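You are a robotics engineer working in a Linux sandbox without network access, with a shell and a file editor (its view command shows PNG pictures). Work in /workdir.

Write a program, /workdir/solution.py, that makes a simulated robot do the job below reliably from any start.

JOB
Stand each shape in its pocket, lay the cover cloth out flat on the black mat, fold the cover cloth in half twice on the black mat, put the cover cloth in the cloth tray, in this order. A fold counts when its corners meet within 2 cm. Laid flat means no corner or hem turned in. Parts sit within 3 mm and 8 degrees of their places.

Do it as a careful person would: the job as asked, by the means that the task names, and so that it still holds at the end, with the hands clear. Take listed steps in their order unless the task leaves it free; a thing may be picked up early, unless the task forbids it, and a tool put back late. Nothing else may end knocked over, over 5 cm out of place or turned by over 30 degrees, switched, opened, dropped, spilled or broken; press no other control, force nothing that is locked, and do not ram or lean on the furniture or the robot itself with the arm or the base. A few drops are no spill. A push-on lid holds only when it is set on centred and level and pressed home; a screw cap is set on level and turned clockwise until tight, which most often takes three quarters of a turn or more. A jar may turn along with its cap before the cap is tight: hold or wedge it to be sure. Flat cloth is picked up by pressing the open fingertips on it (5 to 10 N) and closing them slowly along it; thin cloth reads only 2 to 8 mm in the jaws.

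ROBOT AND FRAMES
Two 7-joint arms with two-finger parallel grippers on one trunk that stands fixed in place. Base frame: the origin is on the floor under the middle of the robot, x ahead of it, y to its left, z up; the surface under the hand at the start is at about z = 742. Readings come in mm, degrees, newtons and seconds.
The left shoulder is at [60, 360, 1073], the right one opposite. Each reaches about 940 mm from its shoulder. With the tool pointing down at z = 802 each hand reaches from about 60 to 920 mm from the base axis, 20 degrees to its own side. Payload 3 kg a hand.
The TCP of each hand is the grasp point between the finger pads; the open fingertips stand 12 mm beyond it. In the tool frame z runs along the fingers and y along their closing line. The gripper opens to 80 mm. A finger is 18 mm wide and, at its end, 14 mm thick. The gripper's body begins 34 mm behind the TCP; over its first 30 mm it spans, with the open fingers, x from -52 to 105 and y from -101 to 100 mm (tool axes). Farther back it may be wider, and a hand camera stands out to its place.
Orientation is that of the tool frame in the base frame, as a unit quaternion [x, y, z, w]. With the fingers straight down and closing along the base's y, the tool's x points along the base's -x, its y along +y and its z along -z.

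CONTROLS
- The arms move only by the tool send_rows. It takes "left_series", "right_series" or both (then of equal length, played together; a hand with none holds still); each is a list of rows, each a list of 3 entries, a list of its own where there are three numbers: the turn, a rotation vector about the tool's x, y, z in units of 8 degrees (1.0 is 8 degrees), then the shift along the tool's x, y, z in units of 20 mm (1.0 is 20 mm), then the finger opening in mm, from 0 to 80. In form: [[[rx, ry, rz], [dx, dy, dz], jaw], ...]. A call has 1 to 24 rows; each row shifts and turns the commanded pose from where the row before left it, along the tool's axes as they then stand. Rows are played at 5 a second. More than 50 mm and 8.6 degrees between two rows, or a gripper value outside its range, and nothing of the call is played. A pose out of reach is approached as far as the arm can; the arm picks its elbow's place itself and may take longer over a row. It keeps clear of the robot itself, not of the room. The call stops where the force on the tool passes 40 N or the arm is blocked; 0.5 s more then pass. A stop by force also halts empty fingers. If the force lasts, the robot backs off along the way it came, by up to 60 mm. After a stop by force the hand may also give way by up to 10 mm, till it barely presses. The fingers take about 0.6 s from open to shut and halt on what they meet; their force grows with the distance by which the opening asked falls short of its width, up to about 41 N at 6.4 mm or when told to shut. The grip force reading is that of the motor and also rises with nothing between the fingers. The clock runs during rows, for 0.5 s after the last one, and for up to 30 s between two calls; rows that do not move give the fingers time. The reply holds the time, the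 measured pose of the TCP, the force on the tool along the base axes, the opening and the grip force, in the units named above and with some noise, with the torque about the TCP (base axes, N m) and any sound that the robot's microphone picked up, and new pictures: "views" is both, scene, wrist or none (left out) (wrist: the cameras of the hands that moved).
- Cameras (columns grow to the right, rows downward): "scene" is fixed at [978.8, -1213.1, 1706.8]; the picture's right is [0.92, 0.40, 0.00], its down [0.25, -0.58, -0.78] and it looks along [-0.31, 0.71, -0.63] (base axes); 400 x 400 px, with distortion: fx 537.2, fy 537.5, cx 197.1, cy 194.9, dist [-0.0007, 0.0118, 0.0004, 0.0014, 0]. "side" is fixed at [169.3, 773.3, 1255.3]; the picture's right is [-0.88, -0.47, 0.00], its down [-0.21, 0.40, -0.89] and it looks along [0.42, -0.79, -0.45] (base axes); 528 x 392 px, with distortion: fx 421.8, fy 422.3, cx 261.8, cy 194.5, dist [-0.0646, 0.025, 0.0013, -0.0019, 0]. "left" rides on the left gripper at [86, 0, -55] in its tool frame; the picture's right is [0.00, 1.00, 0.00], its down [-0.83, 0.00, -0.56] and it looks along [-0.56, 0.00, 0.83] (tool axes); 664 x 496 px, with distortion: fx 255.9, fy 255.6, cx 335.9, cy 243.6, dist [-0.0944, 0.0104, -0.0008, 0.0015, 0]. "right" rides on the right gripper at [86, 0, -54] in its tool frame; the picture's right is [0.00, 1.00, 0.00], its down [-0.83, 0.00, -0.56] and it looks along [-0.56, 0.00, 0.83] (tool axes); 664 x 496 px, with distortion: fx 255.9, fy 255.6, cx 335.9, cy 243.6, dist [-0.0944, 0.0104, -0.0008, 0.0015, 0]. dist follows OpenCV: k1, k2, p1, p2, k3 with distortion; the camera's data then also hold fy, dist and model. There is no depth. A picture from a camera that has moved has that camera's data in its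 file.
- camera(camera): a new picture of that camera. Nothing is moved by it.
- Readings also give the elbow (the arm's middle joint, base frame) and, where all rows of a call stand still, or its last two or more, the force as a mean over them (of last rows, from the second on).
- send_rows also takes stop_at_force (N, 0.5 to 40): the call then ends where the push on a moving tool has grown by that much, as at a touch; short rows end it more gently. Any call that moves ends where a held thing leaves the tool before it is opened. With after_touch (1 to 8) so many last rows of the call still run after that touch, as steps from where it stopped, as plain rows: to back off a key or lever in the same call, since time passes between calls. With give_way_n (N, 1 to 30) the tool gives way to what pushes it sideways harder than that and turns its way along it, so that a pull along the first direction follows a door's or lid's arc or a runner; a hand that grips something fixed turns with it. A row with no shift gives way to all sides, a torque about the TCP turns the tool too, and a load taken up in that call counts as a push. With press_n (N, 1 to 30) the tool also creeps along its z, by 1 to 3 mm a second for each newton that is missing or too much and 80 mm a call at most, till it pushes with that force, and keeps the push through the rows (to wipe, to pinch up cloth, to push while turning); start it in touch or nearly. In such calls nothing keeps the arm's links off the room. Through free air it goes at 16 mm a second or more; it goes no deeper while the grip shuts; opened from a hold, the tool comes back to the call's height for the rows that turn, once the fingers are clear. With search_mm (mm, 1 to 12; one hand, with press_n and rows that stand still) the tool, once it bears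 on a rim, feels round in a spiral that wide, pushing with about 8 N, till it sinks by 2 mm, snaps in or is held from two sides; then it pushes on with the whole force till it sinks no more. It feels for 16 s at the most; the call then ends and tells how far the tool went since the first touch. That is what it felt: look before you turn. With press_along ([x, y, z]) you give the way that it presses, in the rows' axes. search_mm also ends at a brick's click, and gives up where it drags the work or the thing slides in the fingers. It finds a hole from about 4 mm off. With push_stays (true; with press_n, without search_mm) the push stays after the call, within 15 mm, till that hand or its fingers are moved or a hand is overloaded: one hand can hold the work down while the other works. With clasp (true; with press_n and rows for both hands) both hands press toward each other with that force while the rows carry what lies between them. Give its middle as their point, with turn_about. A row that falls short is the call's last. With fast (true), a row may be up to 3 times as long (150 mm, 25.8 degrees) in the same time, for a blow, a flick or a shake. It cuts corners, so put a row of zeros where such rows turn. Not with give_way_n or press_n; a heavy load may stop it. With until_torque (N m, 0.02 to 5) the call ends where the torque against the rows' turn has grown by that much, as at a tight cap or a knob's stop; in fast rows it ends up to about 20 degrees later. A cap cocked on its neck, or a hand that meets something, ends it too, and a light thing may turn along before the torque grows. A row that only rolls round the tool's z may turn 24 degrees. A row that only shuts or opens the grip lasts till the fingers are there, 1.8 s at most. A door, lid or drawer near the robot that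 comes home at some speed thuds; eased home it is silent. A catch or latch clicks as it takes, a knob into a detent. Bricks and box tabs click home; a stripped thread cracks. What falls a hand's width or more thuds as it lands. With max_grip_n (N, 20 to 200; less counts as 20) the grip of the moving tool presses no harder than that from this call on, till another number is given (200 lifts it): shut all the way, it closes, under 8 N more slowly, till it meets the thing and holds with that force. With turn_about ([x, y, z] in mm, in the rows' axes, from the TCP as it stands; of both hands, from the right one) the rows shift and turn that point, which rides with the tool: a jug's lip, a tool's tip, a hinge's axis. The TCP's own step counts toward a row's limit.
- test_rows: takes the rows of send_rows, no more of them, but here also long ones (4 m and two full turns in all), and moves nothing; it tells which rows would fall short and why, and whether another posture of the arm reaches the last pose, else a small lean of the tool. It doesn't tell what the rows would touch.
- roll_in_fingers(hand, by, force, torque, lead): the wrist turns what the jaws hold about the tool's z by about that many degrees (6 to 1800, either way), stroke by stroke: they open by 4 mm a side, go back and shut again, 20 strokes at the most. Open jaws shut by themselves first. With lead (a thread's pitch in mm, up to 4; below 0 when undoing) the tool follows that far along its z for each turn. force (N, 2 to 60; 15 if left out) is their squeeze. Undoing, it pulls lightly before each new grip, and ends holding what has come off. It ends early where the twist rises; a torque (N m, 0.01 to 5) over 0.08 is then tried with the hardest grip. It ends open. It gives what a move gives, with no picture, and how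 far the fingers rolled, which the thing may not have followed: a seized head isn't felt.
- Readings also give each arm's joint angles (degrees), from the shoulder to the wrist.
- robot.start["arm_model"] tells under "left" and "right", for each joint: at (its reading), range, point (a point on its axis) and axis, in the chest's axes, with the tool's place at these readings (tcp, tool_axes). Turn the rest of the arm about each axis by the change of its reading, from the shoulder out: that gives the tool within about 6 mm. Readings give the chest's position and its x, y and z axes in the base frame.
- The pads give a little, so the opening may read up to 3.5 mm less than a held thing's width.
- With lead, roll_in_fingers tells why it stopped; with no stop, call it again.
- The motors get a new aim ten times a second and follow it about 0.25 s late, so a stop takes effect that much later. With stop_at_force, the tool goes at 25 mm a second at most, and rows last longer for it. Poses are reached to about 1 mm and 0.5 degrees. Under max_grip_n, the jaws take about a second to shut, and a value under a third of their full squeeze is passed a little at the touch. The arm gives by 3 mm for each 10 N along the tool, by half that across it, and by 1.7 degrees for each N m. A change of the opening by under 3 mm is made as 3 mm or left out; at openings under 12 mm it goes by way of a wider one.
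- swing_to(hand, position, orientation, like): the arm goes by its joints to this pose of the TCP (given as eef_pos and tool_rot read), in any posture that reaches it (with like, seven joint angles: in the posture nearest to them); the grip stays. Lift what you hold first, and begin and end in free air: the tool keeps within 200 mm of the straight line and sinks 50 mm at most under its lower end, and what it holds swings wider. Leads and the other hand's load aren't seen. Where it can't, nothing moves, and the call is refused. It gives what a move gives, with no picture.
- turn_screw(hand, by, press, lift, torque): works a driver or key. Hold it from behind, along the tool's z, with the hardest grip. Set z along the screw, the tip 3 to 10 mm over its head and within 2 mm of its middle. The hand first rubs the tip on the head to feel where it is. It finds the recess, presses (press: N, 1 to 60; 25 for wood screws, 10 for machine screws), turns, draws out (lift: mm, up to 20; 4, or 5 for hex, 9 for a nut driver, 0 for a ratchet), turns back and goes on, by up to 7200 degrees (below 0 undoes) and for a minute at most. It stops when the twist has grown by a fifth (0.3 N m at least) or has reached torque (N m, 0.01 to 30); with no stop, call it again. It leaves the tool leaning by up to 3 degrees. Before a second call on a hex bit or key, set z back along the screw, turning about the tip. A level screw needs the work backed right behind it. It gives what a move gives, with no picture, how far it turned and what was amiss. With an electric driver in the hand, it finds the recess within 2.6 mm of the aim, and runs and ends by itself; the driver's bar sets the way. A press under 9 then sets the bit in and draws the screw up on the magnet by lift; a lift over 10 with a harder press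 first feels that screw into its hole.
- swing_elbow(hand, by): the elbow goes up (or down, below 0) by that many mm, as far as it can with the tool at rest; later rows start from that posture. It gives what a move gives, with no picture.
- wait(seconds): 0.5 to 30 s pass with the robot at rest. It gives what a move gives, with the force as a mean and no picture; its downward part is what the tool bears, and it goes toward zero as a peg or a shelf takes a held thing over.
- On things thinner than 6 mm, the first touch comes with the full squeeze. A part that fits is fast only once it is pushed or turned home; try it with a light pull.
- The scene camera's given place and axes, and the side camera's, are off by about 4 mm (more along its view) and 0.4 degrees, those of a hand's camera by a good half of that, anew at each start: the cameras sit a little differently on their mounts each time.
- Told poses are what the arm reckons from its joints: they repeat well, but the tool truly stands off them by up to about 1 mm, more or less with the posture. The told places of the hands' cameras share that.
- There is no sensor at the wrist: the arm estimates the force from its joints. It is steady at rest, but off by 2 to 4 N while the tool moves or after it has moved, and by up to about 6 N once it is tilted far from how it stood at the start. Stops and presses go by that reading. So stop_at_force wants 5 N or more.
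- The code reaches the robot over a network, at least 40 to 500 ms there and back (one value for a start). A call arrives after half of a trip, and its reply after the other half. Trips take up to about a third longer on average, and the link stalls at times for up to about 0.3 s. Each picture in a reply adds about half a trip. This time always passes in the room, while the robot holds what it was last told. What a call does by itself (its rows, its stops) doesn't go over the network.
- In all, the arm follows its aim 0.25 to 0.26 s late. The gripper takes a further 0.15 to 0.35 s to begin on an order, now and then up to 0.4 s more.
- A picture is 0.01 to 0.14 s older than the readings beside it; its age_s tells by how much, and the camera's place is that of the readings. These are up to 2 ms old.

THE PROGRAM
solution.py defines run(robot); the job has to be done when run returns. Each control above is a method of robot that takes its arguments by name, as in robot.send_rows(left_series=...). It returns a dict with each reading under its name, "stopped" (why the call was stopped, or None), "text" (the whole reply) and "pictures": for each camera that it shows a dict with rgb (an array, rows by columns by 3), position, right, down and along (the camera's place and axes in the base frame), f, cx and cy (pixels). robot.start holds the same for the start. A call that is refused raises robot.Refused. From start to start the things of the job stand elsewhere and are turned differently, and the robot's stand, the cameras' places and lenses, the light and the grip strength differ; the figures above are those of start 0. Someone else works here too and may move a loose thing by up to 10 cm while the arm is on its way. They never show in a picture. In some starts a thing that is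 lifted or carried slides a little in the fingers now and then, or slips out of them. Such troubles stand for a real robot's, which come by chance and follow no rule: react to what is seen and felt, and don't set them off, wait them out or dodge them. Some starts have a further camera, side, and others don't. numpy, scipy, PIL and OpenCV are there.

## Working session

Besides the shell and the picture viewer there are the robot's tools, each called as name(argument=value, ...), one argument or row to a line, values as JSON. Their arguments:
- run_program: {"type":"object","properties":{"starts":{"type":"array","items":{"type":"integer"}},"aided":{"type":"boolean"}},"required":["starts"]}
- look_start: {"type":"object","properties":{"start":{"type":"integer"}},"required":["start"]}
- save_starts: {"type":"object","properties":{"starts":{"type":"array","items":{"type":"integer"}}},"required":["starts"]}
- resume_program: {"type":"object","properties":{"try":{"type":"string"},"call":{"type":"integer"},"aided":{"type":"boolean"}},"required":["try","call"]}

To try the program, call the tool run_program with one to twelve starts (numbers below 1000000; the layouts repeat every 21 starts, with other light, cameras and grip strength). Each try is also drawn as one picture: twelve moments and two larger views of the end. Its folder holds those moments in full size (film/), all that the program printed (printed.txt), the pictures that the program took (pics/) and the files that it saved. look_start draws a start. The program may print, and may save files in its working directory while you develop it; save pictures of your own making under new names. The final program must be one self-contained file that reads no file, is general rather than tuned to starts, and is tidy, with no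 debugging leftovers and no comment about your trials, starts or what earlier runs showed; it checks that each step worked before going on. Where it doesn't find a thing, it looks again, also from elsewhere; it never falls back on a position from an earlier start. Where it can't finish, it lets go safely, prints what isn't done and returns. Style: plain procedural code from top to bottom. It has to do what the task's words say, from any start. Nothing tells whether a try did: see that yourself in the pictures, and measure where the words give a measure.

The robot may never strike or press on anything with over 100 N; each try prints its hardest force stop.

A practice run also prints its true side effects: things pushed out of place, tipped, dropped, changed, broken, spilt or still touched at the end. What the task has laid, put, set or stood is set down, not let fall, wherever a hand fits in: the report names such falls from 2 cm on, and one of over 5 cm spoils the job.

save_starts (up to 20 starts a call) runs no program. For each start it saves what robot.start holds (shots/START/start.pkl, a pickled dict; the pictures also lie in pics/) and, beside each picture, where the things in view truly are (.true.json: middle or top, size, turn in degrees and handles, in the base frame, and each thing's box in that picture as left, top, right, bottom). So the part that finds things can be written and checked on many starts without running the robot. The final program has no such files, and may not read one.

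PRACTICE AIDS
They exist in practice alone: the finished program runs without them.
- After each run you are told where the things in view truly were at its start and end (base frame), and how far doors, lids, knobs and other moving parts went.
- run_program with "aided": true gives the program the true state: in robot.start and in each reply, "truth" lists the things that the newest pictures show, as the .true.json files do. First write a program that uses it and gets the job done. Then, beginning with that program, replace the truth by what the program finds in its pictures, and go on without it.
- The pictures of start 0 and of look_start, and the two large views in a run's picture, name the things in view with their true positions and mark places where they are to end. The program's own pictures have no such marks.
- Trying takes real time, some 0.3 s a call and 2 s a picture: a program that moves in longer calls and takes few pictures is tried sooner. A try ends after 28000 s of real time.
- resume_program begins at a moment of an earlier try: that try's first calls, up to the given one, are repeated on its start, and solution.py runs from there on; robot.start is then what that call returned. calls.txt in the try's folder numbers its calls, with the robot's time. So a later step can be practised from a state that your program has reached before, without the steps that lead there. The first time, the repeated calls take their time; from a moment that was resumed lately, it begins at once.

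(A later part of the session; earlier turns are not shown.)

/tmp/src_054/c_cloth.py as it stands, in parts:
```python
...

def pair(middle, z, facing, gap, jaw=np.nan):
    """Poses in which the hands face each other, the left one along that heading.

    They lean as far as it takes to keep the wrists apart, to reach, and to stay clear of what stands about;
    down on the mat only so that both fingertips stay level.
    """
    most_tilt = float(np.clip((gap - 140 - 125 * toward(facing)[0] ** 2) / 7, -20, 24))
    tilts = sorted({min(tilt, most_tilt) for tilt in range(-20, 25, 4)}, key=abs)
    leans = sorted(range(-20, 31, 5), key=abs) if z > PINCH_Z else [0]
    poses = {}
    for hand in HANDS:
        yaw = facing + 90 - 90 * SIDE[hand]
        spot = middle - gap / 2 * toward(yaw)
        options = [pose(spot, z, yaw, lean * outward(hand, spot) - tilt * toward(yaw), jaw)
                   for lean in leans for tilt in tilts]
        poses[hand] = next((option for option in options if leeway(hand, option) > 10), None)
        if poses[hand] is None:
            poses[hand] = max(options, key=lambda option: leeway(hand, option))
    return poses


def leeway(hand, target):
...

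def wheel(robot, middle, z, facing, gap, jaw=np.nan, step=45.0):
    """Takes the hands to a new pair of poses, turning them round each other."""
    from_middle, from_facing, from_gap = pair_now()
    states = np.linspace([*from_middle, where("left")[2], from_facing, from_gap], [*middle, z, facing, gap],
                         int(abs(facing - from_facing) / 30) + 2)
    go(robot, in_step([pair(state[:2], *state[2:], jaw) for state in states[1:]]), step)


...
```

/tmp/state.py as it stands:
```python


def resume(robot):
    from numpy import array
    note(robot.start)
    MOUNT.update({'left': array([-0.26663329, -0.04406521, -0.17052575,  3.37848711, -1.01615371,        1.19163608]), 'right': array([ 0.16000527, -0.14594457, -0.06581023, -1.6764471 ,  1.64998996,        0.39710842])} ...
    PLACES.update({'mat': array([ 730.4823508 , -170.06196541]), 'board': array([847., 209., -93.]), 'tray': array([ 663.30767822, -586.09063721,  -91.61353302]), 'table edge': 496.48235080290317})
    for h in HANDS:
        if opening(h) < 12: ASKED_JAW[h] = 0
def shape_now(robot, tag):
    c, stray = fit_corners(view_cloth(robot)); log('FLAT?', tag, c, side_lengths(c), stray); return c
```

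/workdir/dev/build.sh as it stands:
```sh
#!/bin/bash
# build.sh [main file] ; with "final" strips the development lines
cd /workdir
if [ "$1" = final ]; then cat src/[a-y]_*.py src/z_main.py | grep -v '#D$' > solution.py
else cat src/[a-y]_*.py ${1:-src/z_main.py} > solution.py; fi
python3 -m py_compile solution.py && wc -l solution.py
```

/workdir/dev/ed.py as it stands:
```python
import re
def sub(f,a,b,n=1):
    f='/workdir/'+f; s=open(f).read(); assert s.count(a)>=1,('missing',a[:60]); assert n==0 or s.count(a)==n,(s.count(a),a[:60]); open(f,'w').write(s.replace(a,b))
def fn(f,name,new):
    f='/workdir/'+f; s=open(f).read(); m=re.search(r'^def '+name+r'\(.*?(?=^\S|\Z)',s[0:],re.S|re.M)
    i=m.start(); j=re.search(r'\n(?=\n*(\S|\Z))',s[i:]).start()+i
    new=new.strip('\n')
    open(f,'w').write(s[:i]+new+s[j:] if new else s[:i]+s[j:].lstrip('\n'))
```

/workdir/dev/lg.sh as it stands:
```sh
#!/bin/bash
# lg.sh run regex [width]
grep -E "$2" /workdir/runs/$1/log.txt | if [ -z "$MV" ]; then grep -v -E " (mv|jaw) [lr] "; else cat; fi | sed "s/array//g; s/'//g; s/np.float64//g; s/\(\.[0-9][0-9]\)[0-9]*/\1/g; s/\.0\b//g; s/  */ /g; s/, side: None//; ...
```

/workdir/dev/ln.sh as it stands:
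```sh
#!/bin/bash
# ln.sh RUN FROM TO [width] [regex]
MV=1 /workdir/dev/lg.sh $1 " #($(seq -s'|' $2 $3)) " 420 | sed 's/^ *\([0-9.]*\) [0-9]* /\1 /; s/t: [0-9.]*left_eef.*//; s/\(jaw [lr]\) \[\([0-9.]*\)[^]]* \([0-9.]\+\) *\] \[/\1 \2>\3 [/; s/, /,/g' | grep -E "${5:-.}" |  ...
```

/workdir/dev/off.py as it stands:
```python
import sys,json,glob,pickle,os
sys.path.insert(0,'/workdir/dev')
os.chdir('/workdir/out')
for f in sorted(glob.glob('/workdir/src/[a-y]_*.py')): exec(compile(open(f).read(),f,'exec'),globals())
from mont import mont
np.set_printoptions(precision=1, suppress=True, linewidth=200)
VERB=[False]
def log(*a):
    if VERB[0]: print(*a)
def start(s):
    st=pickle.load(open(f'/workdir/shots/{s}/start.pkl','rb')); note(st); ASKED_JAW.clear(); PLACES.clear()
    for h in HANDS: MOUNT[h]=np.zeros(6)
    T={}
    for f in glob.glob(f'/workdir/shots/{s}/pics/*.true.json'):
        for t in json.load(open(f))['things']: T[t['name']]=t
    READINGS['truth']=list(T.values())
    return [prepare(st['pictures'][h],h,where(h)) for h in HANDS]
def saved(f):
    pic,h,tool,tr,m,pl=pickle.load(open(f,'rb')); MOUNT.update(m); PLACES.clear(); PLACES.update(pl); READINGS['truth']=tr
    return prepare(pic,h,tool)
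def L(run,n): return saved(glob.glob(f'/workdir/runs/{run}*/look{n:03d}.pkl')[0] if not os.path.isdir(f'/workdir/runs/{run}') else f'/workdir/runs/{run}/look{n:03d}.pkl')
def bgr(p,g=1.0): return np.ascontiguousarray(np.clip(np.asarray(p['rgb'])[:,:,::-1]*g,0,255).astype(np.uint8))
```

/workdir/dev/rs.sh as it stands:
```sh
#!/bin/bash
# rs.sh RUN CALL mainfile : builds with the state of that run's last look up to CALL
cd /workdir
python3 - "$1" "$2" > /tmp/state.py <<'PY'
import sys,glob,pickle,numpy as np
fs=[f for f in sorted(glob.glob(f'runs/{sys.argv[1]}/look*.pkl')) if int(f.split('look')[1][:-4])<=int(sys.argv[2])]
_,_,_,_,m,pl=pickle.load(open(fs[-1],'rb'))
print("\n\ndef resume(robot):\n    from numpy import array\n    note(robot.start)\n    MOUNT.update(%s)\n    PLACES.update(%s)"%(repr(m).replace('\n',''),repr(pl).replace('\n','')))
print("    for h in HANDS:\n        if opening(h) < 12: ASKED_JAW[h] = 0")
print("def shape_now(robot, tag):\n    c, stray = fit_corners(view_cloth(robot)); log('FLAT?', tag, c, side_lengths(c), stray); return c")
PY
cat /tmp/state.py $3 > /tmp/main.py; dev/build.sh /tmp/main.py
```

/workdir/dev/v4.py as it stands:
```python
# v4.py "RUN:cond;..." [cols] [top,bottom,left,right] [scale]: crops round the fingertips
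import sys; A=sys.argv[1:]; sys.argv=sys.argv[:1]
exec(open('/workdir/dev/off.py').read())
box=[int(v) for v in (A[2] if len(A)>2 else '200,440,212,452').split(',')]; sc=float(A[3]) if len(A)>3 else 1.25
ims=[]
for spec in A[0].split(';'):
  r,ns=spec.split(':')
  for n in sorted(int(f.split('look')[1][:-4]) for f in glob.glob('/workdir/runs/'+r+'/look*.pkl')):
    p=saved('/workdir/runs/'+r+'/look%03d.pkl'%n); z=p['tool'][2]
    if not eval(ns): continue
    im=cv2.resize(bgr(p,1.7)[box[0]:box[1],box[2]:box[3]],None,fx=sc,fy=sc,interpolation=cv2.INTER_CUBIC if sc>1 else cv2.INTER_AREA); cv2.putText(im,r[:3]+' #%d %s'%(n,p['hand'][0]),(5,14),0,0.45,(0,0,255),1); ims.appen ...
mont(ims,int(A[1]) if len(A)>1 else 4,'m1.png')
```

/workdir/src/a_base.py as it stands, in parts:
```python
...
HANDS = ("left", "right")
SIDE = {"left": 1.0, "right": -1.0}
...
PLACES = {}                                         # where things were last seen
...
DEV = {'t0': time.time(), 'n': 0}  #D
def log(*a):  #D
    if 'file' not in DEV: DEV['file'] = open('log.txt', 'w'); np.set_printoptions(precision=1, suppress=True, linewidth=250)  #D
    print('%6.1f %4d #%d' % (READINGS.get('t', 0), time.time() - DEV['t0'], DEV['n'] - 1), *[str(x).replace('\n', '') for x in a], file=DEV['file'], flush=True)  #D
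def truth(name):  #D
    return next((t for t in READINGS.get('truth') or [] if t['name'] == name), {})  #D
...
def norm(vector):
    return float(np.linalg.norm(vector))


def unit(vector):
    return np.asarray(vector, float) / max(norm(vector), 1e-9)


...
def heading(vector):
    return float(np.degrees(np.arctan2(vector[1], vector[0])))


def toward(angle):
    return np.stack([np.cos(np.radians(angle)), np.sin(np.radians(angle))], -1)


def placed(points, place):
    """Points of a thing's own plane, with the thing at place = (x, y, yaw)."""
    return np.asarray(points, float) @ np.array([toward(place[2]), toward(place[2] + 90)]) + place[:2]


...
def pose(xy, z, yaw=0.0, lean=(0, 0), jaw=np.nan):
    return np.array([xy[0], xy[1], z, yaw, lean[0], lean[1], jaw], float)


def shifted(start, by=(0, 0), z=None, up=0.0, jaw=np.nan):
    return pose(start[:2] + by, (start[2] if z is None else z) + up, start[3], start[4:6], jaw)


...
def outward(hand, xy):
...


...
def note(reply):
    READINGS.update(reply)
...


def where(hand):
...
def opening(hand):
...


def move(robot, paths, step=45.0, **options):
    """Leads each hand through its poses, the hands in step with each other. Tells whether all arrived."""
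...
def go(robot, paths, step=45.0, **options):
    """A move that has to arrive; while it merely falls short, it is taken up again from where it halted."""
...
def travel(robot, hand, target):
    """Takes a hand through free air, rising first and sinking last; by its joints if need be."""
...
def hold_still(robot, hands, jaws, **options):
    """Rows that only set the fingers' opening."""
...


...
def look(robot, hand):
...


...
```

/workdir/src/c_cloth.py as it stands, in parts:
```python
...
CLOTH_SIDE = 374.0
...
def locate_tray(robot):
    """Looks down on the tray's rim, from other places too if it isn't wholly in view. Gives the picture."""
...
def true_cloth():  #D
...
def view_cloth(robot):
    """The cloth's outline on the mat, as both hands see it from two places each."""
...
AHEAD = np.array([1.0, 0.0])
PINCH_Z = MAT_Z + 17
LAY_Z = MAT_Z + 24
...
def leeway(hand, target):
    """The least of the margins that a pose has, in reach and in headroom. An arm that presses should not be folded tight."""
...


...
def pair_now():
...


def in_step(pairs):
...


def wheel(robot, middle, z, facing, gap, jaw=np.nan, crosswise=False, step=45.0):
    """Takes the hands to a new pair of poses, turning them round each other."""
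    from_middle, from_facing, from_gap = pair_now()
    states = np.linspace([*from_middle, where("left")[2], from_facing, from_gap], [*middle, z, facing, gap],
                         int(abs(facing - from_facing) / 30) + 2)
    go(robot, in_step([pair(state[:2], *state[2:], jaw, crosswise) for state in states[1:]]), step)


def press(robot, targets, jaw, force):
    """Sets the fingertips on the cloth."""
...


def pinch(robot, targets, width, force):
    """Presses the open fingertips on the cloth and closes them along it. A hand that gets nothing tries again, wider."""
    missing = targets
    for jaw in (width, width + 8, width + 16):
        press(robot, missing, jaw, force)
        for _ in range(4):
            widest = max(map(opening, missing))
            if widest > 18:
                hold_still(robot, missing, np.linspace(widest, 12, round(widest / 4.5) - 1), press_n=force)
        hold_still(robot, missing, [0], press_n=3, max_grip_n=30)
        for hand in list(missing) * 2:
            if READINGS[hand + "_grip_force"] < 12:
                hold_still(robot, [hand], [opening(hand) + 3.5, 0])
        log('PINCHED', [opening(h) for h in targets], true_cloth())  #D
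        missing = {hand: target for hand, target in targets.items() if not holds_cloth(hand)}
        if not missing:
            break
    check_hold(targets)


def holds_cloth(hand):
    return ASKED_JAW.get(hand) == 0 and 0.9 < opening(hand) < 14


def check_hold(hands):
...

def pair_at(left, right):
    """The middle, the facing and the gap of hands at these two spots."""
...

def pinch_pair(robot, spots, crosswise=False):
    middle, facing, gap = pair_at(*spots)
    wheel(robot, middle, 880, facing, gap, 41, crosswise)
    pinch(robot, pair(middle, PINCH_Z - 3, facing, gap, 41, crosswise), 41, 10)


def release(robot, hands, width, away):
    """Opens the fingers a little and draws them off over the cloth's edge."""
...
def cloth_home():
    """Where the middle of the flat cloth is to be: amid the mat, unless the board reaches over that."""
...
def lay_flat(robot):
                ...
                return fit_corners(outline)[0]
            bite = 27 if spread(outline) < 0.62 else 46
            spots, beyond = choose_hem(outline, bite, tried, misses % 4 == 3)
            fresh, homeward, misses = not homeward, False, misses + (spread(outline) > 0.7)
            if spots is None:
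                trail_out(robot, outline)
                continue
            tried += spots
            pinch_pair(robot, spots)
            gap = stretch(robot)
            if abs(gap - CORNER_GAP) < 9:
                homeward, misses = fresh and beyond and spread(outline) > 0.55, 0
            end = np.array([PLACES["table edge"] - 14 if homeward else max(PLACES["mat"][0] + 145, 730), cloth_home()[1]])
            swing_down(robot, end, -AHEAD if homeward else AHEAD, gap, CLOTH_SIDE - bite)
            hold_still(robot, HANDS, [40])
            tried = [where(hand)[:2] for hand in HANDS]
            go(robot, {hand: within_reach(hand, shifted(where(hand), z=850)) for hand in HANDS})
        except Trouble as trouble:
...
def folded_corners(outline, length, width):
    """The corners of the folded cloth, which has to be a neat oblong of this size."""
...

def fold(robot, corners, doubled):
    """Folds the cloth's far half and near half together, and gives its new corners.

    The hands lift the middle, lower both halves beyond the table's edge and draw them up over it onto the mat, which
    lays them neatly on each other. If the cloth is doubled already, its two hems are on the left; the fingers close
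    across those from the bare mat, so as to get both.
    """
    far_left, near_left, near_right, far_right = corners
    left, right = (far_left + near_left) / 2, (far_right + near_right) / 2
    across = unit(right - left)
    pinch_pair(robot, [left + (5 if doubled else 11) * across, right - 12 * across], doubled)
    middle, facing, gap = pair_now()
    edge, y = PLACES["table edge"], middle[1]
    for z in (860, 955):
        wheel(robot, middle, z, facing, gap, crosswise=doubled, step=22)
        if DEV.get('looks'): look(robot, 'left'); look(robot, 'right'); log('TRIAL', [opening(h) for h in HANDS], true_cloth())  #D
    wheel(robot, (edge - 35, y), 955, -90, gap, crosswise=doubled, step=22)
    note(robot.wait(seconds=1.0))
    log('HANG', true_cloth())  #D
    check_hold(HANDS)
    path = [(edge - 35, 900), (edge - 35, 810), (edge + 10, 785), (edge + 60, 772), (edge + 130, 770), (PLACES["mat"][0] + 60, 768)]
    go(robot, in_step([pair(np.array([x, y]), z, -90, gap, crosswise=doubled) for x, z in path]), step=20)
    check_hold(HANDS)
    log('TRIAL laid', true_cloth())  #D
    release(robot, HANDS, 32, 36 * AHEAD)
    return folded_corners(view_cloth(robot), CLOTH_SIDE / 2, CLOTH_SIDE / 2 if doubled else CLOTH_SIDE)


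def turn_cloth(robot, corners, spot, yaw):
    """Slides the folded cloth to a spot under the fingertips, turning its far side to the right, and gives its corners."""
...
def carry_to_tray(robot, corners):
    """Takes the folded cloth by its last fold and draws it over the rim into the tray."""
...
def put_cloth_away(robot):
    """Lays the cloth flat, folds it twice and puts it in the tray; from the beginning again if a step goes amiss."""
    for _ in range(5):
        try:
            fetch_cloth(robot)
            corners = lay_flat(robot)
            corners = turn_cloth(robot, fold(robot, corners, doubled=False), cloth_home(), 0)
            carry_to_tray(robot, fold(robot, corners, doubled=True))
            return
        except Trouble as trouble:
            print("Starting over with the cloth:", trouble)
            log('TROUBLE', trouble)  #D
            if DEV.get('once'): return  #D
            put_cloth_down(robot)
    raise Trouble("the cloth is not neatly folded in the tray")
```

resume_program(
  try="062_start6",
  call=174,
  aided=true,
)

```text
start 6: the program ran to its end; ended at 324 s after 11 calls; force stops 0; side effects: cover cloth is still touched; picture: runs/063_start6/film.png
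truly, at the start (base frame, mm): shape board middle [847.0, 209.0, 750.0], turned -93.0 degrees; square prism middle [613.0, 306.0, 762.0], turned 176.0 degrees; thick cylinder middle [735.0, 199.0, 758.0], turned -94.0 degrees; hexagonal prism middle [609.0, 79.0, 761.0], turned 25.0 degrees; triangular prism middle [693.0, 298.0, 760.0], turned -45.0 degrees; thin cylinder middle [689.0, 94.0, 765.0], turned 101.0 degrees; flat slab middle [635.0, 138.0, 758.0], turned 57.0 degrees; diamond prism middle [662.0, 195.0, 760.0], turned -112.0 degrees; oval prism middle [708.0, 391.0, 759.0], turned -6.0 degrees; cover cloth middle [770.0, -223.0, 764.0], its own corners [[659.0, -143.0, 749.0], [703.0, -300.0, 743.0], [764.0, -249.0, 793.0], [856.0, -133.0, 745.0]], 27% lying open; black mat top [730.0, -170.0, 742.0], turned -90.0 degrees; cloth tray top [661.0, -587.0, 744.0], turned -92.0 degrees; cloth tray middle [661.0, -587.0, 757.0], turned -92.0 degrees
truly, at the end (base frame, mm): shape board middle [847.0, 209.0, 750.0], turned -93.0 degrees; square prism middle [613.0, 306.0, 762.0], turned 176.0 degrees; thick cylinder middle [735.0, 199.0, 758.0], turned -94.0 degrees; hexagonal prism middle [609.0, 79.0, 761.0], turned 25.0 degrees; triangular prism middle [693.0, 298.0, 760.0], turned -45.0 degrees; thin cylinder middle [689.0, 94.0, 765.0], turned 101.0 degrees; flat slab middle [635.0, 138.0, 758.0], turned 57.0 degrees; diamond prism middle [662.0, 195.0, 760.0], turned -112.0 degrees; oval prism middle [708.0, 391.0, 759.0], turned -6.0 degrees; cover cloth middle [740.0, -172.0, 765.0], its own corners [[866.0, -70.0, 744.0], [597.0, -107.0, 747.0], [594.0, -109.0, 743.0], [864.0, -72.0, 743.0]], 36% lying open; black mat top [730.0, -170.0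, 742.0], turned -90.0 degrees; cloth tray top [661.0, -587.0, 744.0], turned -92.0 degrees; cloth tray middle [661.0, -587.0, 757.0], turned -92.0 degrees
```

```bash
cd /workdir; dev/ln.sh 063_start6 0 45 170 | head -40; rm -f out/m1.png; python3 dev/v4.py "063_start6:z<1000" 2 "60,440,60,604" 0.9
```

```text
310.5 #1 mv l [736,-91,880,-85,1,-12,76] err [ 0.2 -0.2 0. -0.1 0.4 0.2] F [-0.7,-0.1,0] w 75.8 0.1 q [17,64,28,54,-18,59,-47] 
310.5 #1 mv r [750,-248,880,95,-1,6,76] err [ 0.4 -0.4 -0.8 -0.1 0.4 0. ] F [0.9,2,2.5] w 75.8 0 q [18,39,-12,91,17,51,-97] 
312.1 #2 mv l [736,-91,759,-85,2,-20,76] err [ 0.2 -0.4 -0.1 -0.2 -0.1 -0.2] F [-0.1,0.6,-0.9] w 75.8 0.1 q [14,76,32,55,-18,44,-53] 
312.1 #2 mv r [750,-248,759,95,-1,6,76] err [-0.2 -0. -0.2 -0.1 -0.3 0.1] F [-1.5,-0.7,2] w 75.8 0 q [15,52,-8,87,19,42,-99] 
313.8 #3 jaw l 76>76 [738.4,-92.8,757.9] F [-2.4,2.2,8] w 76 0.3 
313.8 #3 jaw r 76>76 [750.7,-247.6,756.7] F [-2,-1.2,7.1] w 75.8 0.1 
317 #4 jaw l 76.>36. [737.9,-94.3,758] F [-1.3,1.6,7.9] w 34.4 0.5 
317 #4 jaw r 76.>36. [751.2,-247.3,756.9] F [-1.7,1.3,8.3] w 34.8 0.2 
317 #4 GATHERED ([[904,-66,744],[573,-91,746],[570,-94,743],[901,-68,743]],0.45,771)
319.9 #7 jaw l 34.8>12. [738.5,-94.9,758] F [-0.9,0.6,11.5] w 13.2 10.7 
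319.9 #7 jaw r 34.8>12. [751.1,-247.3,756.9] F [-1.9,2.3,7.7] w 11.2 1.4 
319.9 #7 GATHERED ([[893,-67,744],[584,-90,746],[581,-93,743],[891,-69,743]],0.42,773)
321.8 #8 jaw l [0] [737.8,-92.8,758.1] F [0.8,-2.4,3.8] w 11.6 31.6 
321.8 #8 jaw r [0] [750.6,-247.5,756.8] F [1.1,0.9,4.8] w 2.8 31.3 
323.1 #9 mv l [736,-91,820,-85,1,-12,0] err [-1.2 0.4 -3.9 0. -0.4 -0. ] F [0.7,-1.4,-1.3] w 11.4 31.7 q [17,70,28,52,-20,56,-48] 
323.1 #9 mv r [750,-248,820,95,-1,6,0] err [-1.2 0.4 -1.3 0. 0. 0.1] F [-1.2,2.4,0.8] w 2.8 31.3 q [16,45,-9,90,17,46,-98] 
323.1 #11 TRIAL [11.4,2.8] ([[866,-70,744],[597,-107,747],[594,-109,743],[864,-72,743]],0.36,835)
```

View /workdir/out/m1.png

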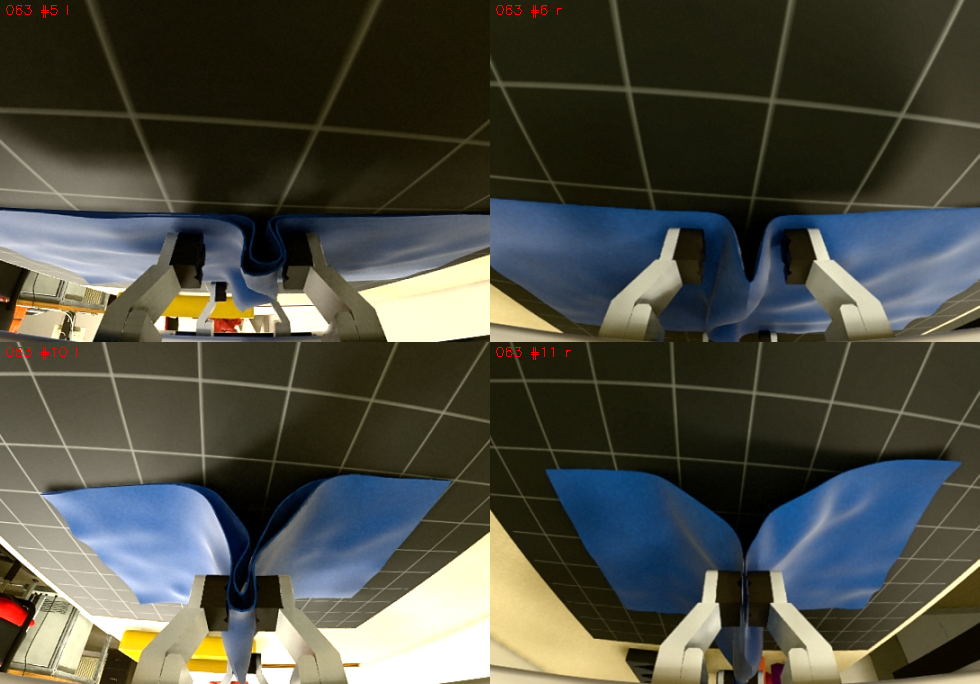

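```bash
cd /workdir && cp -r src /tmp/src_063 && python3 - <<'E'
import sys; sys.path.insert(0,'dev')
from ed import *
f='src/c_cloth.py'
fn(f,'pair','''
def pair(middle, z, facing, gap, jaw=np.nan):
    """Poses in which the hands face each other, the left one along that heading.

    They lean as far as it takes to keep the wrists apart, to reach, and to stay clear of what stands about;
    down on the mat only so that both fingertips stay level.
    """
    room = gap - 180 - 135 * abs(toward(facing)[0])
    most_tilt = float(np.clip(room / 6, -27 if z > 850 else -20, 24))
    tilts = sorted({min(tilt, most_tilt) for tilt in range(-20, 25, 4)}, key=abs)
    leans = sorted(range(-40, 31, 5), key=abs) if z > PINCH_Z else [0]
    poses = {}
    for hand in HANDS:
        yaw = facing + 90 - 90 * SIDE[hand]
        inward, spot = toward(yaw), middle - gap / 2 * toward(yaw)
        options = [pose(spot, z, yaw, lean * outward(hand, spot) - tilt * inward, jaw) for lean in leans for tilt in tilts]
        poses[hand] = next((option for option in options if leeway(hand, option) > 10), None)
        if poses[hand] is None:
            poses[hand] = max(options, key=lambda option: leeway(hand, option))
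    return poses
''')
sub(f,'def wheel(robot, middle, z, facing, gap, jaw=np.nan, crosswise=False, step=45.0):','def wheel(robot, middle, z, facing, gap, jaw=np.nan, step=45.0):')
sub(f,'pair(state[:2], *state[2:], jaw, crosswise)','pair(state[:2], *state[2:], jaw)')
fn(f,'pinch_pair','''
def pinch_pair(robot, spots, width, force):
    middle, facing, gap = pair_at(*spots)
    wheel(robot, middle, 880, facing, gap, width)
    pinch(robot, pair(middle, PINCH_Z - 3, facing, gap, width), width, force)
''')
sub(f,'pinch_pair(robot, spots)\n','pinch_pair(robot, spots, 41, 10)\n')
sub(f,'''    for jaw in (width, width + 8, width + 16):
''','''    for jaw in np.minimum([width, width + 8, width + 16], 80):
''')
sub(f,'0.9 < opening(hand) < 14','0.9 < opening(hand) < 18')
fn(f,'fold','''
def fold(robot, corners, doubled):
    """Folds the cloth's far half and near half together, and gives its new corners.

    The hands lift the middle, lower both halves beyond the table's edge and draw them up over it onto the mat, which
    lays them neatly on each other. Doubled cloth is gathered from far apart, so that its lower layer rises too.
    """
    far_left, near_left, near_right, far_right = corners
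    left, right = (far_left + near_left) / 2, (far_right + near_right) / 2
    across, width = unit(right - left), 76 if doubled else 41
    pinch_pair(robot, [left + (14 if doubled else 11) * across, right - 12 * across], width, 8 if doubled else 10)
    middle, facing, gap = pair_now()
    edge, y = PLACES["table edge"], middle[1]
    for z in (830, 955):
        wheel(robot, middle, z, facing, gap, step=22)
        if DEV.get('looks') and z < 900: look(robot, 'left'); log('TRIAL', [opening(h) for h in HANDS], true_cloth())  #D
    wheel(robot, (edge - 35, y), 955, -90, gap, step=22)
    note(robot.wait(seconds=1.0))
    log('HANG', true_cloth())  #D
    check_hold(HANDS)
    path = [(edge - 35, 900), (edge - 35, 810), (edge + 10, 785), (edge + 60, 772), (edge + 130, 770), (PLACES["mat"][0] + 10, 768)]
    go(robot, in_step([pair(np.array([x, y]), z, -90, gap) for x, z in path]), step=20)
    check_hold(HANDS)
    log('TRIAL laid', true_cloth())  #D
    if DEV.get('looks'): look(robot, 'left')  #D
    release(robot, HANDS, 32, (16 + width / 2) * AHEAD)
    return folded_corners(view_cloth(robot), CLOTH_SIDE / 2, CLOTH_SIDE / 2 if doubled else CLOTH_SIDE)
''')
sub(f,'''            corners = turn_cloth(robot, fold(robot, corners, doubled=False), cloth_home(), 0)
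''','''            corners = turn_cloth(robot, fold(robot, corners, doubled=False), cloth_home() * [1, 0.8], 0)
''')
E
cat > dev/m_x.py <<'E'
def run(robot):
    resume(robot)
    try:
        DEV['looks'] = 1
        corners = np.array([[918.4, -59.2], [550.8, -94.], [567., -276.1], [936., -244.1]])
        carry_to_tray(robot, fold(robot, corners, doubled=True))
    except Exception:
        log('TROUBLE', traceback.format_exc().replace('\n', ' | ')[-100:])
E
dev/rs.sh 062_start6 12 dev/m_x.py; grep -n crosswise src/*
```

```text
1645 solution.py
```

resume_program(
  try="062_start6",
  call=174,
  aided=true,
)

```text
start 6: the program ran to its end; ended at 394 s after 47 calls; force stops 0; side effects: none; picture: runs/064_start6/film.png
truly, at the start (base frame, mm): shape board middle [847.0, 209.0, 750.0], turned -93.0 degrees; square prism middle [613.0, 306.0, 762.0], turned 176.0 degrees; thick cylinder middle [735.0, 199.0, 758.0], turned -94.0 degrees; hexagonal prism middle [609.0, 79.0, 761.0], turned 25.0 degrees; triangular prism middle [693.0, 298.0, 760.0], turned -45.0 degrees; thin cylinder middle [689.0, 94.0, 765.0], turned 101.0 degrees; flat slab middle [635.0, 138.0, 758.0], turned 57.0 degrees; diamond prism middle [662.0, 195.0, 760.0], turned -112.0 degrees; oval prism middle [708.0, 391.0, 759.0], turned -6.0 degrees; cover cloth middle [770.0, -223.0, 764.0], its own corners [[659.0, -143.0, 749.0], [703.0, -300.0, 743.0], [764.0, -249.0, 793.0], [856.0, -133.0, 745.0]], 27% lying open; black mat top [730.0, -170.0, 742.0], turned -90.0 degrees; cloth tray top [661.0, -587.0, 744.0], turned -92.0 degrees; cloth tray middle [661.0, -587.0, 757.0], turned -92.0 degrees
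truly, at the end (base frame, mm): shape board middle [847.0, 209.0, 750.0], turned -93.0 degrees; square prism middle [613.0, 306.0, 762.0], turned 176.0 degrees; thick cylinder middle [735.0, 199.0, 758.0], turned -94.0 degrees; hexagonal prism middle [609.0, 79.0, 761.0], turned 25.0 degrees; triangular prism middle [693.0, 298.0, 760.0], turned -45.0 degrees; thin cylinder middle [689.0, 94.0, 765.0], turned 101.0 degrees; flat slab middle [635.0, 138.0, 758.0], turned 57.0 degrees; diamond prism middle [662.0, 195.0, 760.0], turned -112.0 degrees; oval prism middle [708.0, 391.0, 759.0], turned -6.0 degrees; cover cloth middle [662.0, -580.0, 747.0], its own corners [[755.0, -491.0, 745.0], [747.0, -501.0, 750.0], [737.0, -476.0, 746.0], [753.0, -492.0, 746.0]], 27% lying open; black mat top [730.0, -170.0, 742.0], turned -90.0 degrees; cloth tray top [661.0, -587.0, 744.0], turned -92.0 degrees; cloth tray middle [661.0, -587.0, 757.0], turned -92.0 degrees
```

```bash
cd /workdir; dev/lg.sh 064_start6 . 200 | head -40; rm -f out/m1.png; python3 dev/v4.py "064_start6:z<1005" 2 "60,440,60,604" 0.8 && cp out/m1.png out/m2.png;  python3 dev/v1.py 064 1.2 3
```

```text
 320.4 65 #5 PINCHED [3, 2.8] ([[890, -66, 744], [586, -93, 747], [580, -97, 743], [889, -68, 743]], 0.42, 777)
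 321.8 83 #7 TRIAL [3, 2.8] ([[854, -65, 744], [610, -96, 746], [605, -101, 743], [852, -67, 743]], 0.33, 845)
 329 117 #10 HANG ([[477, -71, 793], [463, -77, 788], [470, -84, 776], [473, -79, 792]], 0.05, 973)
 334.4 158 #11 TRIAL laid ([[606, -70, 743], [589, -75, 747], [578, -84, 743], [607, -72, 744]], 0.23, 784)
 344.8 185 #21 VIEW ([[607, -70, 743], [589, -76, 747], [579, -84, 743], [607, -72, 744]], 0.26, 759)
 344.8 186 #21 FLAT? 187 [[ 776.1 -74.1] [ 580. -72.4] [ 585.9 -262.8] [ 770.9 -257.9]] [196.1 190.5 185. 183.8] 10.58
 365.1 229 #33 VIEW ([[769, -200, 743], [762, -183, 747], [754, -173, 743], [766, -200, 744]], 0.27, 759)
 365.1 229 #33 FLAT? 187 [[ 768.3 -173.2] [ 574.4 -182.8] [ 582.2 -367.5] [ 765.7 -370.4]] [194.1 184.8 183.5 197.2] 11.89
 369.6 233 #35 TRAY [ 663.2 -586.1] [249.7 250.5] -91.66 [661, -587, 744] -92
 380.4 264 #40 PINCHED [11] ([[771, -212, 743], [764, -202, 748], [757, -185, 743], [768, -212, 744]], 0.25, 767)
 393.9 328 #47 TRAY [ 662.9 -586.4] [249.8 250.9] -91.66 [661, -587, 744] -92
 393.9 328 #47 INTRAY ([[755, -491, 745], [747, -501, 750], [737, -476, 746], [753, -492, 746]], 0.27, 769)
 393.9 328 #47 FLAT? 187 [[ 750.8 -479.8] [ 561.4 -495.3] [ 574. -674. ] [ 751.5 -674.2]] [190. 179.1 177.5 194.4] 15.48
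 393.9 328 #47 TROUBLE ed_corners | raise Trouble("the fold is not neat") | <run_path>.Trouble: the fold is not neat | 
```

View /workdir/out/m2.png

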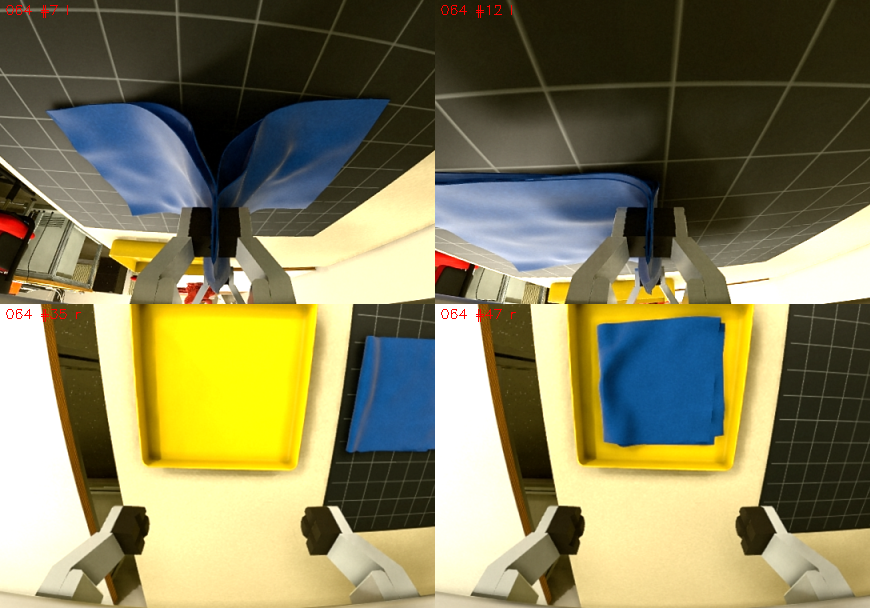

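View /workdir/out/m1.png

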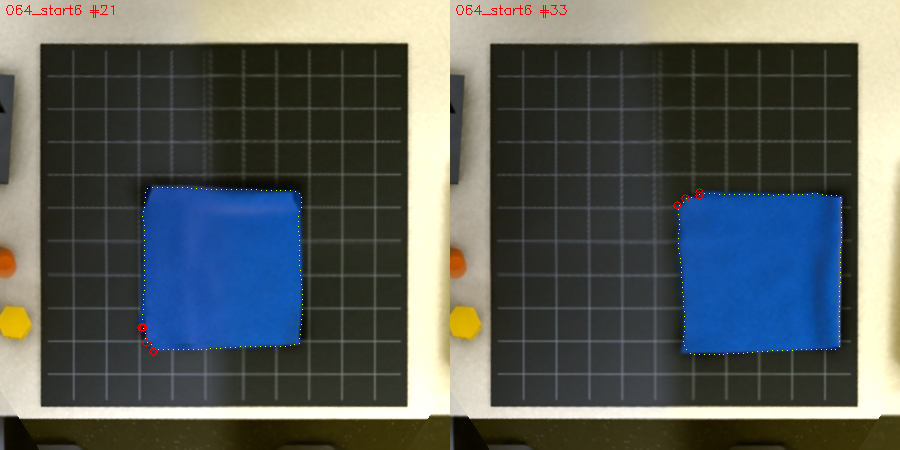

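```bash
cd /workdir && python3 - <<'E'
import sys; sys.path.insert(0,'dev')
from ed import *
f='src/c_cloth.py'
sub(f,'''    left, right = (far_left + near_left) / 2, (far_right + near_right) / 2
    across, width''','''    slack = (7 if doubled else 1) * unit(near_left - far_left)
    left, right = (far_left + near_left) / 2 + slack, (far_right + near_right) / 2 + slack
    across, width''')
E
cat > dev/m_x.py <<'E'
def rel(tag):
    c = np.array(truth('cover cloth')['own_corners'], float)
    log('REL', tag, c[0], (c[1:] - c[0]).astype(int).tolist(), 'max', int(np.linalg.norm(c[:, None] - c, axis=2).max()), opening('right'))

def carry2(robot, corners):
    spot = np.clip(placed((-290, 0), PLACES["tray"]), PLACES["mat"] - [80, 105], PLACES["mat"] + 95)
    rel('folded')
    _, _, near_right, far_right = turn_cloth(robot, corners, spot, PLACES["tray"][2] + 90)
    rel('turned')
    yaw = heading(far_right - near_right)
    back = toward(yaw + 90)
    W, BITE = 40, 32
    grip = pose((near_right + far_right) / 2 + (BITE - W / 2) * back, PINCH_Z, yaw, 3 * back)
    tray = PLACES["tray"]
    travel(robot, "right", shifted(grip, z=850, jaw=W))
    press(robot, {"right": grip}, W, 10)
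    start = where("right")
    look(robot, 'right'); rel('pressed')
    move(robot, {"right": [shifted(start, (W - jaw - 4) / 2 * back, jaw=jaw) for jaw in np.arange(W - 4, 11, -4.0)]}, press_n=10)
    look(robot, 'right'); rel('gathered')
    hold_still(robot, ["right"], [0], press_n=3, max_grip_n=30)
    look(robot, 'right'); rel('shut')
    path = [pose(placed((along, 0), tray), z, tray[2] + 90) for along, z in ((-155, 810), (-60, 810), (30, 795), (72, LAY_Z + 3))]
    for p in [shifted(where("right"), z=775)] + path:
        go(robot, {"right": p}, step=15)
        look(robot, 'right'); rel('path')
    hold_still(robot, ["right"], [24])
    look(robot, 'right'); rel('open')
    go(robot, {"right": shifted(where("right"), 8 * toward(tray[2]), z=800)}, step=10)
    look(robot, 'right'); rel('up')
    locate_tray(robot); rel('end')

def run(robot):
    resume(robot)
    try:
        DEV['looks'] = 1
        corners = np.array([[918.4, -59.2], [550.8, -94.], [567., -276.1], [936., -244.1]])
        carry2(robot, fold(robot, corners, doubled=True))
    except Exception:
        log('TROUBLE', traceback.format_exc().replace('\n', ' | ')[-100:])
E
dev/rs.sh 062_start6 12 dev/m_x.py
```

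```text
1678 solution.py
```

resume_program(
  try="062_start6",
  call=174,
  aided=true,
)

```text
start 6: the program ran to its end; ended at 399 s after 57 calls; force stops 0; side effects: none; picture: runs/065_start6/film.png
truly, at the start (base frame, mm): shape board middle [847.0, 209.0, 750.0], turned -93.0 degrees; square prism middle [613.0, 306.0, 762.0], turned 176.0 degrees; thick cylinder middle [735.0, 199.0, 758.0], turned -94.0 degrees; hexagonal prism middle [609.0, 79.0, 761.0], turned 25.0 degrees; triangular prism middle [693.0, 298.0, 760.0], turned -45.0 degrees; thin cylinder middle [689.0, 94.0, 765.0], turned 101.0 degrees; flat slab middle [635.0, 138.0, 758.0], turned 57.0 degrees; diamond prism middle [662.0, 195.0, 760.0], turned -112.0 degrees; oval prism middle [708.0, 391.0, 759.0], turned -6.0 degrees; cover cloth middle [770.0, -223.0, 764.0], its own corners [[659.0, -143.0, 749.0], [703.0, -300.0, 743.0], [764.0, -249.0, 793.0], [856.0, -133.0, 745.0]], 27% lying open; black mat top [730.0, -170.0, 742.0], turned -90.0 degrees; cloth tray top [661.0, -587.0, 744.0], turned -92.0 degrees; cloth tray middle [661.0, -587.0, 757.0], turned -92.0 degrees
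truly, at the end (base frame, mm): shape board middle [847.0, 209.0, 750.0], turned -93.0 degrees; square prism middle [613.0, 306.0, 762.0], turned 176.0 degrees; thick cylinder middle [735.0, 199.0, 758.0], turned -94.0 degrees; hexagonal prism middle [609.0, 79.0, 761.0], turned 25.0 degrees; triangular prism middle [693.0, 298.0, 760.0], turned -45.0 degrees; thin cylinder middle [689.0, 94.0, 765.0], turned 101.0 degrees; flat slab middle [635.0, 138.0, 758.0], turned 57.0 degrees; diamond prism middle [662.0, 195.0, 760.0], turned -112.0 degrees; oval prism middle [708.0, 391.0, 759.0], turned -6.0 degrees; cover cloth middle [664.0, -568.0, 747.0], its own corners [[754.0, -474.0, 745.0], [762.0, -511.0, 750.0], [748.0, -470.0, 747.0], [749.0, -472.0, 746.0]], 27% lying open; black mat top [730.0, -170.0, 742.0], turned -90.0 degrees; cloth tray top [661.0, -587.0, 744.0], turned -92.0 degrees; cloth tray middle [661.0, -587.0, 757.0], turned -92.0 degrees
```

```bash
cd /workdir; dev/lg.sh 065_start6 . 170 | head -40; rm -f out/m1.png; python3 dev/v4.py "065_start6:z<1005" 4 "60,440,60,604" 0.6
```

```text
 323.3 76 #5 PINCHED [3.2, 2.8] ([[886, -67, 744], [589, -88, 746], [583, -92, 743], [885, -69, 743]], 0.41, 775)
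 324.8 93 #7 TRIAL [3.2, 2.8] ([[846, -68, 744], [624, -79, 746], [616, -85, 743], [845, -69, 743]], 0.32, 846)
 331.7 133 #10 HANG ([[472, -73, 790], [461, -67, 803], [465, -77, 786], [469, -78, 787]], 0.05, 974)
 337.4 174 #11 TRIAL laid ([[594, -76, 743], [603, -70, 748], [587, -82, 745], [589, -83, 744]], 0.23, 783)
 348.3 199 #21 VIEW ([[594, -76, 743], [603, -70, 748], [587, -82, 745], [589, -83, 744]], 0.27, 760)
 348.3 200 #21 FLAT? 187 [[ 777.1 -77.6] [ 587.1 -69.4] [ 586.1 -266.3] [ 776.3 -263.6]] [190.1 197. 190.2 186. ] 11.57
 348.3 200 #21 REL folded [594. -76. 743.] [[9, 6, 5], [-7, -6, 2], [-5, -7, 1]] max 20 80
 368.4 256 #33 VIEW ([[766, -188, 743], [772, -197, 748], [761, -181, 745], [759, -182, 744]], 0.27, 760)
 368.4 256 #33 FLAT? 187 [[ 773.5 -179.8] [ 578.6 -177.6] [ 578.5 -367.9] [ 762.5 -371.8]] [194.9 190.2 184. 192.4] 11.68
 368.4 256 #33 REL turned [ 766. -188. 743.] [[6, -9, 5], [-5, 7, 2], [-7, 6, 1]] max 20 80
 377.6 274 #37 REL pressed [ 766. -188. 743.] [[6, -9, 5], [-5, 7, 2], [-7, 6, 1]] max 20 41.6
 380.3 292 #38 stopped: stopped in row 7 (right hand): the held thing left the tool; 
 380.3 294 #39 REL gathered [ 768. -189. 743.] [[6, -13, 5], [-5, 7, 2], [-7, 6, 1]] max 23 9.2
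 382.2 305 #41 REL shut [ 768. -188. 743.] [[6, -15, 5], [-5, 7, 2], [-7, 6, 1]] max 25 1.8
 383.4 314 #43 REL path [ 768. -187. 743.] [[6, -15, 5], [-5, 8, 2], [-7, 6, 1]] max 25 1.8
 386 329 #45 REL path [ 760. -272. 743.] [[5, -32, 6], [-7, 7, 2], [-8, 5, 1]] max 41 1.8
 388.4 342 #47 REL path [ 755. -357. 743.] [[7, -33, 1], [-7, 7, 2], [-7, 5, 1]] max 42 1.8
 390.7 359 #49 REL path [ 758. -469. 772.] [[7, -16, -20], [-6, -1, 8], [-6, 0, 5]] max 34 1.8
 392.6 369 #51 REL path [ 754. -474. 745.] [[8, -38, 6], [-6, 4, 2], [-5, 2, 1]] max 44 1.8
 394 377 #53 REL open [ 754. -474. 745.] [[8, -37, 5], [-6, 4, 2], [-5, 2, 1]] max 43 23.8
 395.7 384 #55 REL up [ 754. -474. 745.] [[8, -37, 5], [-6, 4, 2], [-5, 2, 1]] max 43 23.8
 398.7 387 #57 TRAY [ 663.3 -586.3] [249.9 250.9] -91.59 [661, -587, 744] -92
 398.7 387 #57 REL end [ 754. -474. 745.] [[8, -37, 5], [-6, 4, 2], [-5, 2, 1]] max 43 80
```

View /workdir/out/m1.png

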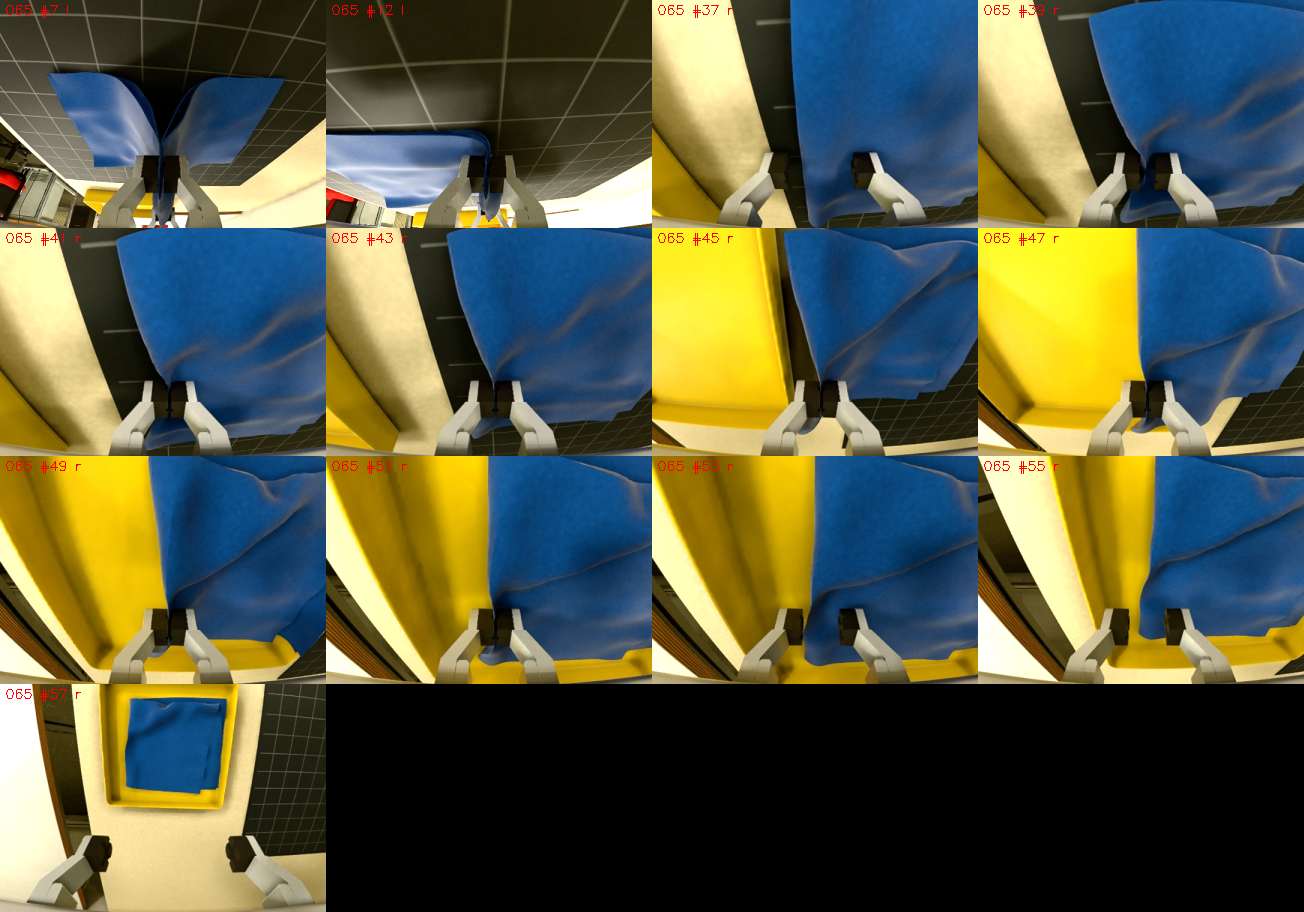

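```bash
cd /workdir && python3 - <<'E'
import sys; sys.path.insert(0,'dev')
from ed import *
f='src/c_cloth.py'
fn(f,'pair','''
def pair(middle, z, facing, gap, jaw=np.nan, held=None):
    """Poses in which the hands face each other, the left one along that heading.

    They tilt and lean as far as it takes to keep the wrists apart, to reach, and to stay clear of what stands about;
    down on the mat only so that both fingertips stay level. They keep the tilts of the held poses where they can.
    """
    room = gap - 180 - 135 * abs(toward(facing)[0])
    most_tilt = float(np.clip(room / 6, -27 if z > 850 else -20, 24))
    tilts = sorted({min(tilt, most_tilt) for tilt in range(-20, 25, 4)}, key=abs)
    leans = sorted(range(-40, 31, 5), key=abs) if z > PINCH_Z else [0]
    poses = {}
    for hand in HANDS:
        yaw = facing + 90 - 90 * SIDE[hand]
        inward, spot = toward(yaw), middle - gap / 2 * toward(yaw)
        slants = [lean * outward(hand, spot) - tilt * inward for lean in leans for tilt in tilts]
        if held:
            slants = [lean * toward(facing + 90) + (held[hand][4:6] @ toward(held[hand][3])) * inward for lean in leans] + slants
        options = [pose(spot, z, yaw, slant, jaw) for slant in slants]
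        poses[hand] = next((option for option in options if leeway(hand, option) > 10), None)
        if poses[hand] is None:
            poses[hand] = max(options, key=lambda option: leeway(hand, option))
    return poses
''')
fn(f,'fold','''
def fold(robot, corners, doubled):
    """Folds the cloth's far half and near half together, and gives its new corners.

    The hands lift the middle, lower both halves beyond the table's edge and draw them up over it onto the mat, which
    lays them neatly on each other. Doubled cloth is gathered from far apart, so that its lower layer rises too.
    """
    far_left, near_left, near_right, far_right = corners
    slack = (5 if doubled else 1) * unit(near_left - far_left)
    left, right = (far_left + near_left) / 2 + slack, (far_right + near_right) / 2 + slack
    across, width = unit(right - left), 76 if doubled else 41
    spots = [left + (14 if doubled else 11) * across, right - 12 * across]
    pinch_pair(robot, spots, width, 8 if doubled else 10)
    held = {hand: where(hand) for hand in HANDS}
    middle, facing, gap = pair_at(*spots)
    edge, y = PLACES["table edge"], middle[1]
    if DEV.get('looks'): go(robot, pair(middle, 830, facing, gap + 2, held=held), step=22); look(robot, 'left'); log('TRIAL', [opening(h) for h in HANDS], true_cloth())  #D
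    go(robot, in_step([pair(middle, 830, facing, gap + 2, held=held), pair(middle, 955, facing, gap + 2, held=held),
                       pair(np.array([edge - 35, y]), 955, -90, gap + 2, held=held)]), step=22)
    note(robot.wait(seconds=1.0))
    log('HANG', true_cloth())  #D
    if DEV.get('looks'): look(robot, 'left'); look(robot, 'right')  #D
    check_hold(HANDS)
    path = [(edge - 35, 900), (edge - 35, 810), (edge + 10, 785), (edge + 60, 772), (edge + 130, 770), (PLACES["mat"][0] + 10, 768)]
    go(robot, in_step([pair(np.array([x, y]), z, -90, gap + 2, held=held) for x, z in path]), step=20)
    check_hold(HANDS)
    log('TRIAL laid', true_cloth())  #D
    if DEV.get('looks'): look(robot, 'left')  #D
    release(robot, HANDS, 32, (16 + width / 2) * AHEAD)
    if DEV.get('looks'): go(robot, {'left': [pose((PLACES['mat'][0] + 20, y + gap / 2 + 45), z, -90, (0, -20), 80) for z in (850, 765)]}); look(robot, 'left'); go(robot, {'left': shifted(where('left'), z=880)})  #D
    return folded_corners(view_cloth(robot), CLOTH_SIDE / 2, CLOTH_SIDE / 2 if doubled else CLOTH_SIDE)
''')
E
cat > dev/m_rel.py <<'E'
def rel(tag):
    c = np.array(truth('cover cloth')['own_corners'], float)
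    log('REL', tag, c[0], (c[1:] - c[0]).astype(int).tolist(), 'max', int(np.linalg.norm(c[:, None] - c, axis=2).max()), opening('right'))

E
cat dev/m_rel.py - > dev/m_x.py <<'E'
def run(robot):
    resume(robot)
    try:
        DEV['looks'] = 1
        corners = np.array([[918.4, -59.2], [550.8, -94.], [567., -276.1], [936., -244.1]])
        corners = fold(robot, corners, doubled=True)
        spot = np.clip(placed((-290, 0), PLACES["tray"]), PLACES["mat"] - [80, 105], PLACES["mat"] + 95)
        rel('folded')
        turn_cloth(robot, corners, spot, PLACES["tray"][2] + 90)
        rel('turned')
    except Exception:
        log('TROUBLE', traceback.format_exc().replace('\n', ' | ')[-100:])
E
dev/rs.sh 062_start6 12 dev/m_x.py
```

```text
1660 solution.py
```

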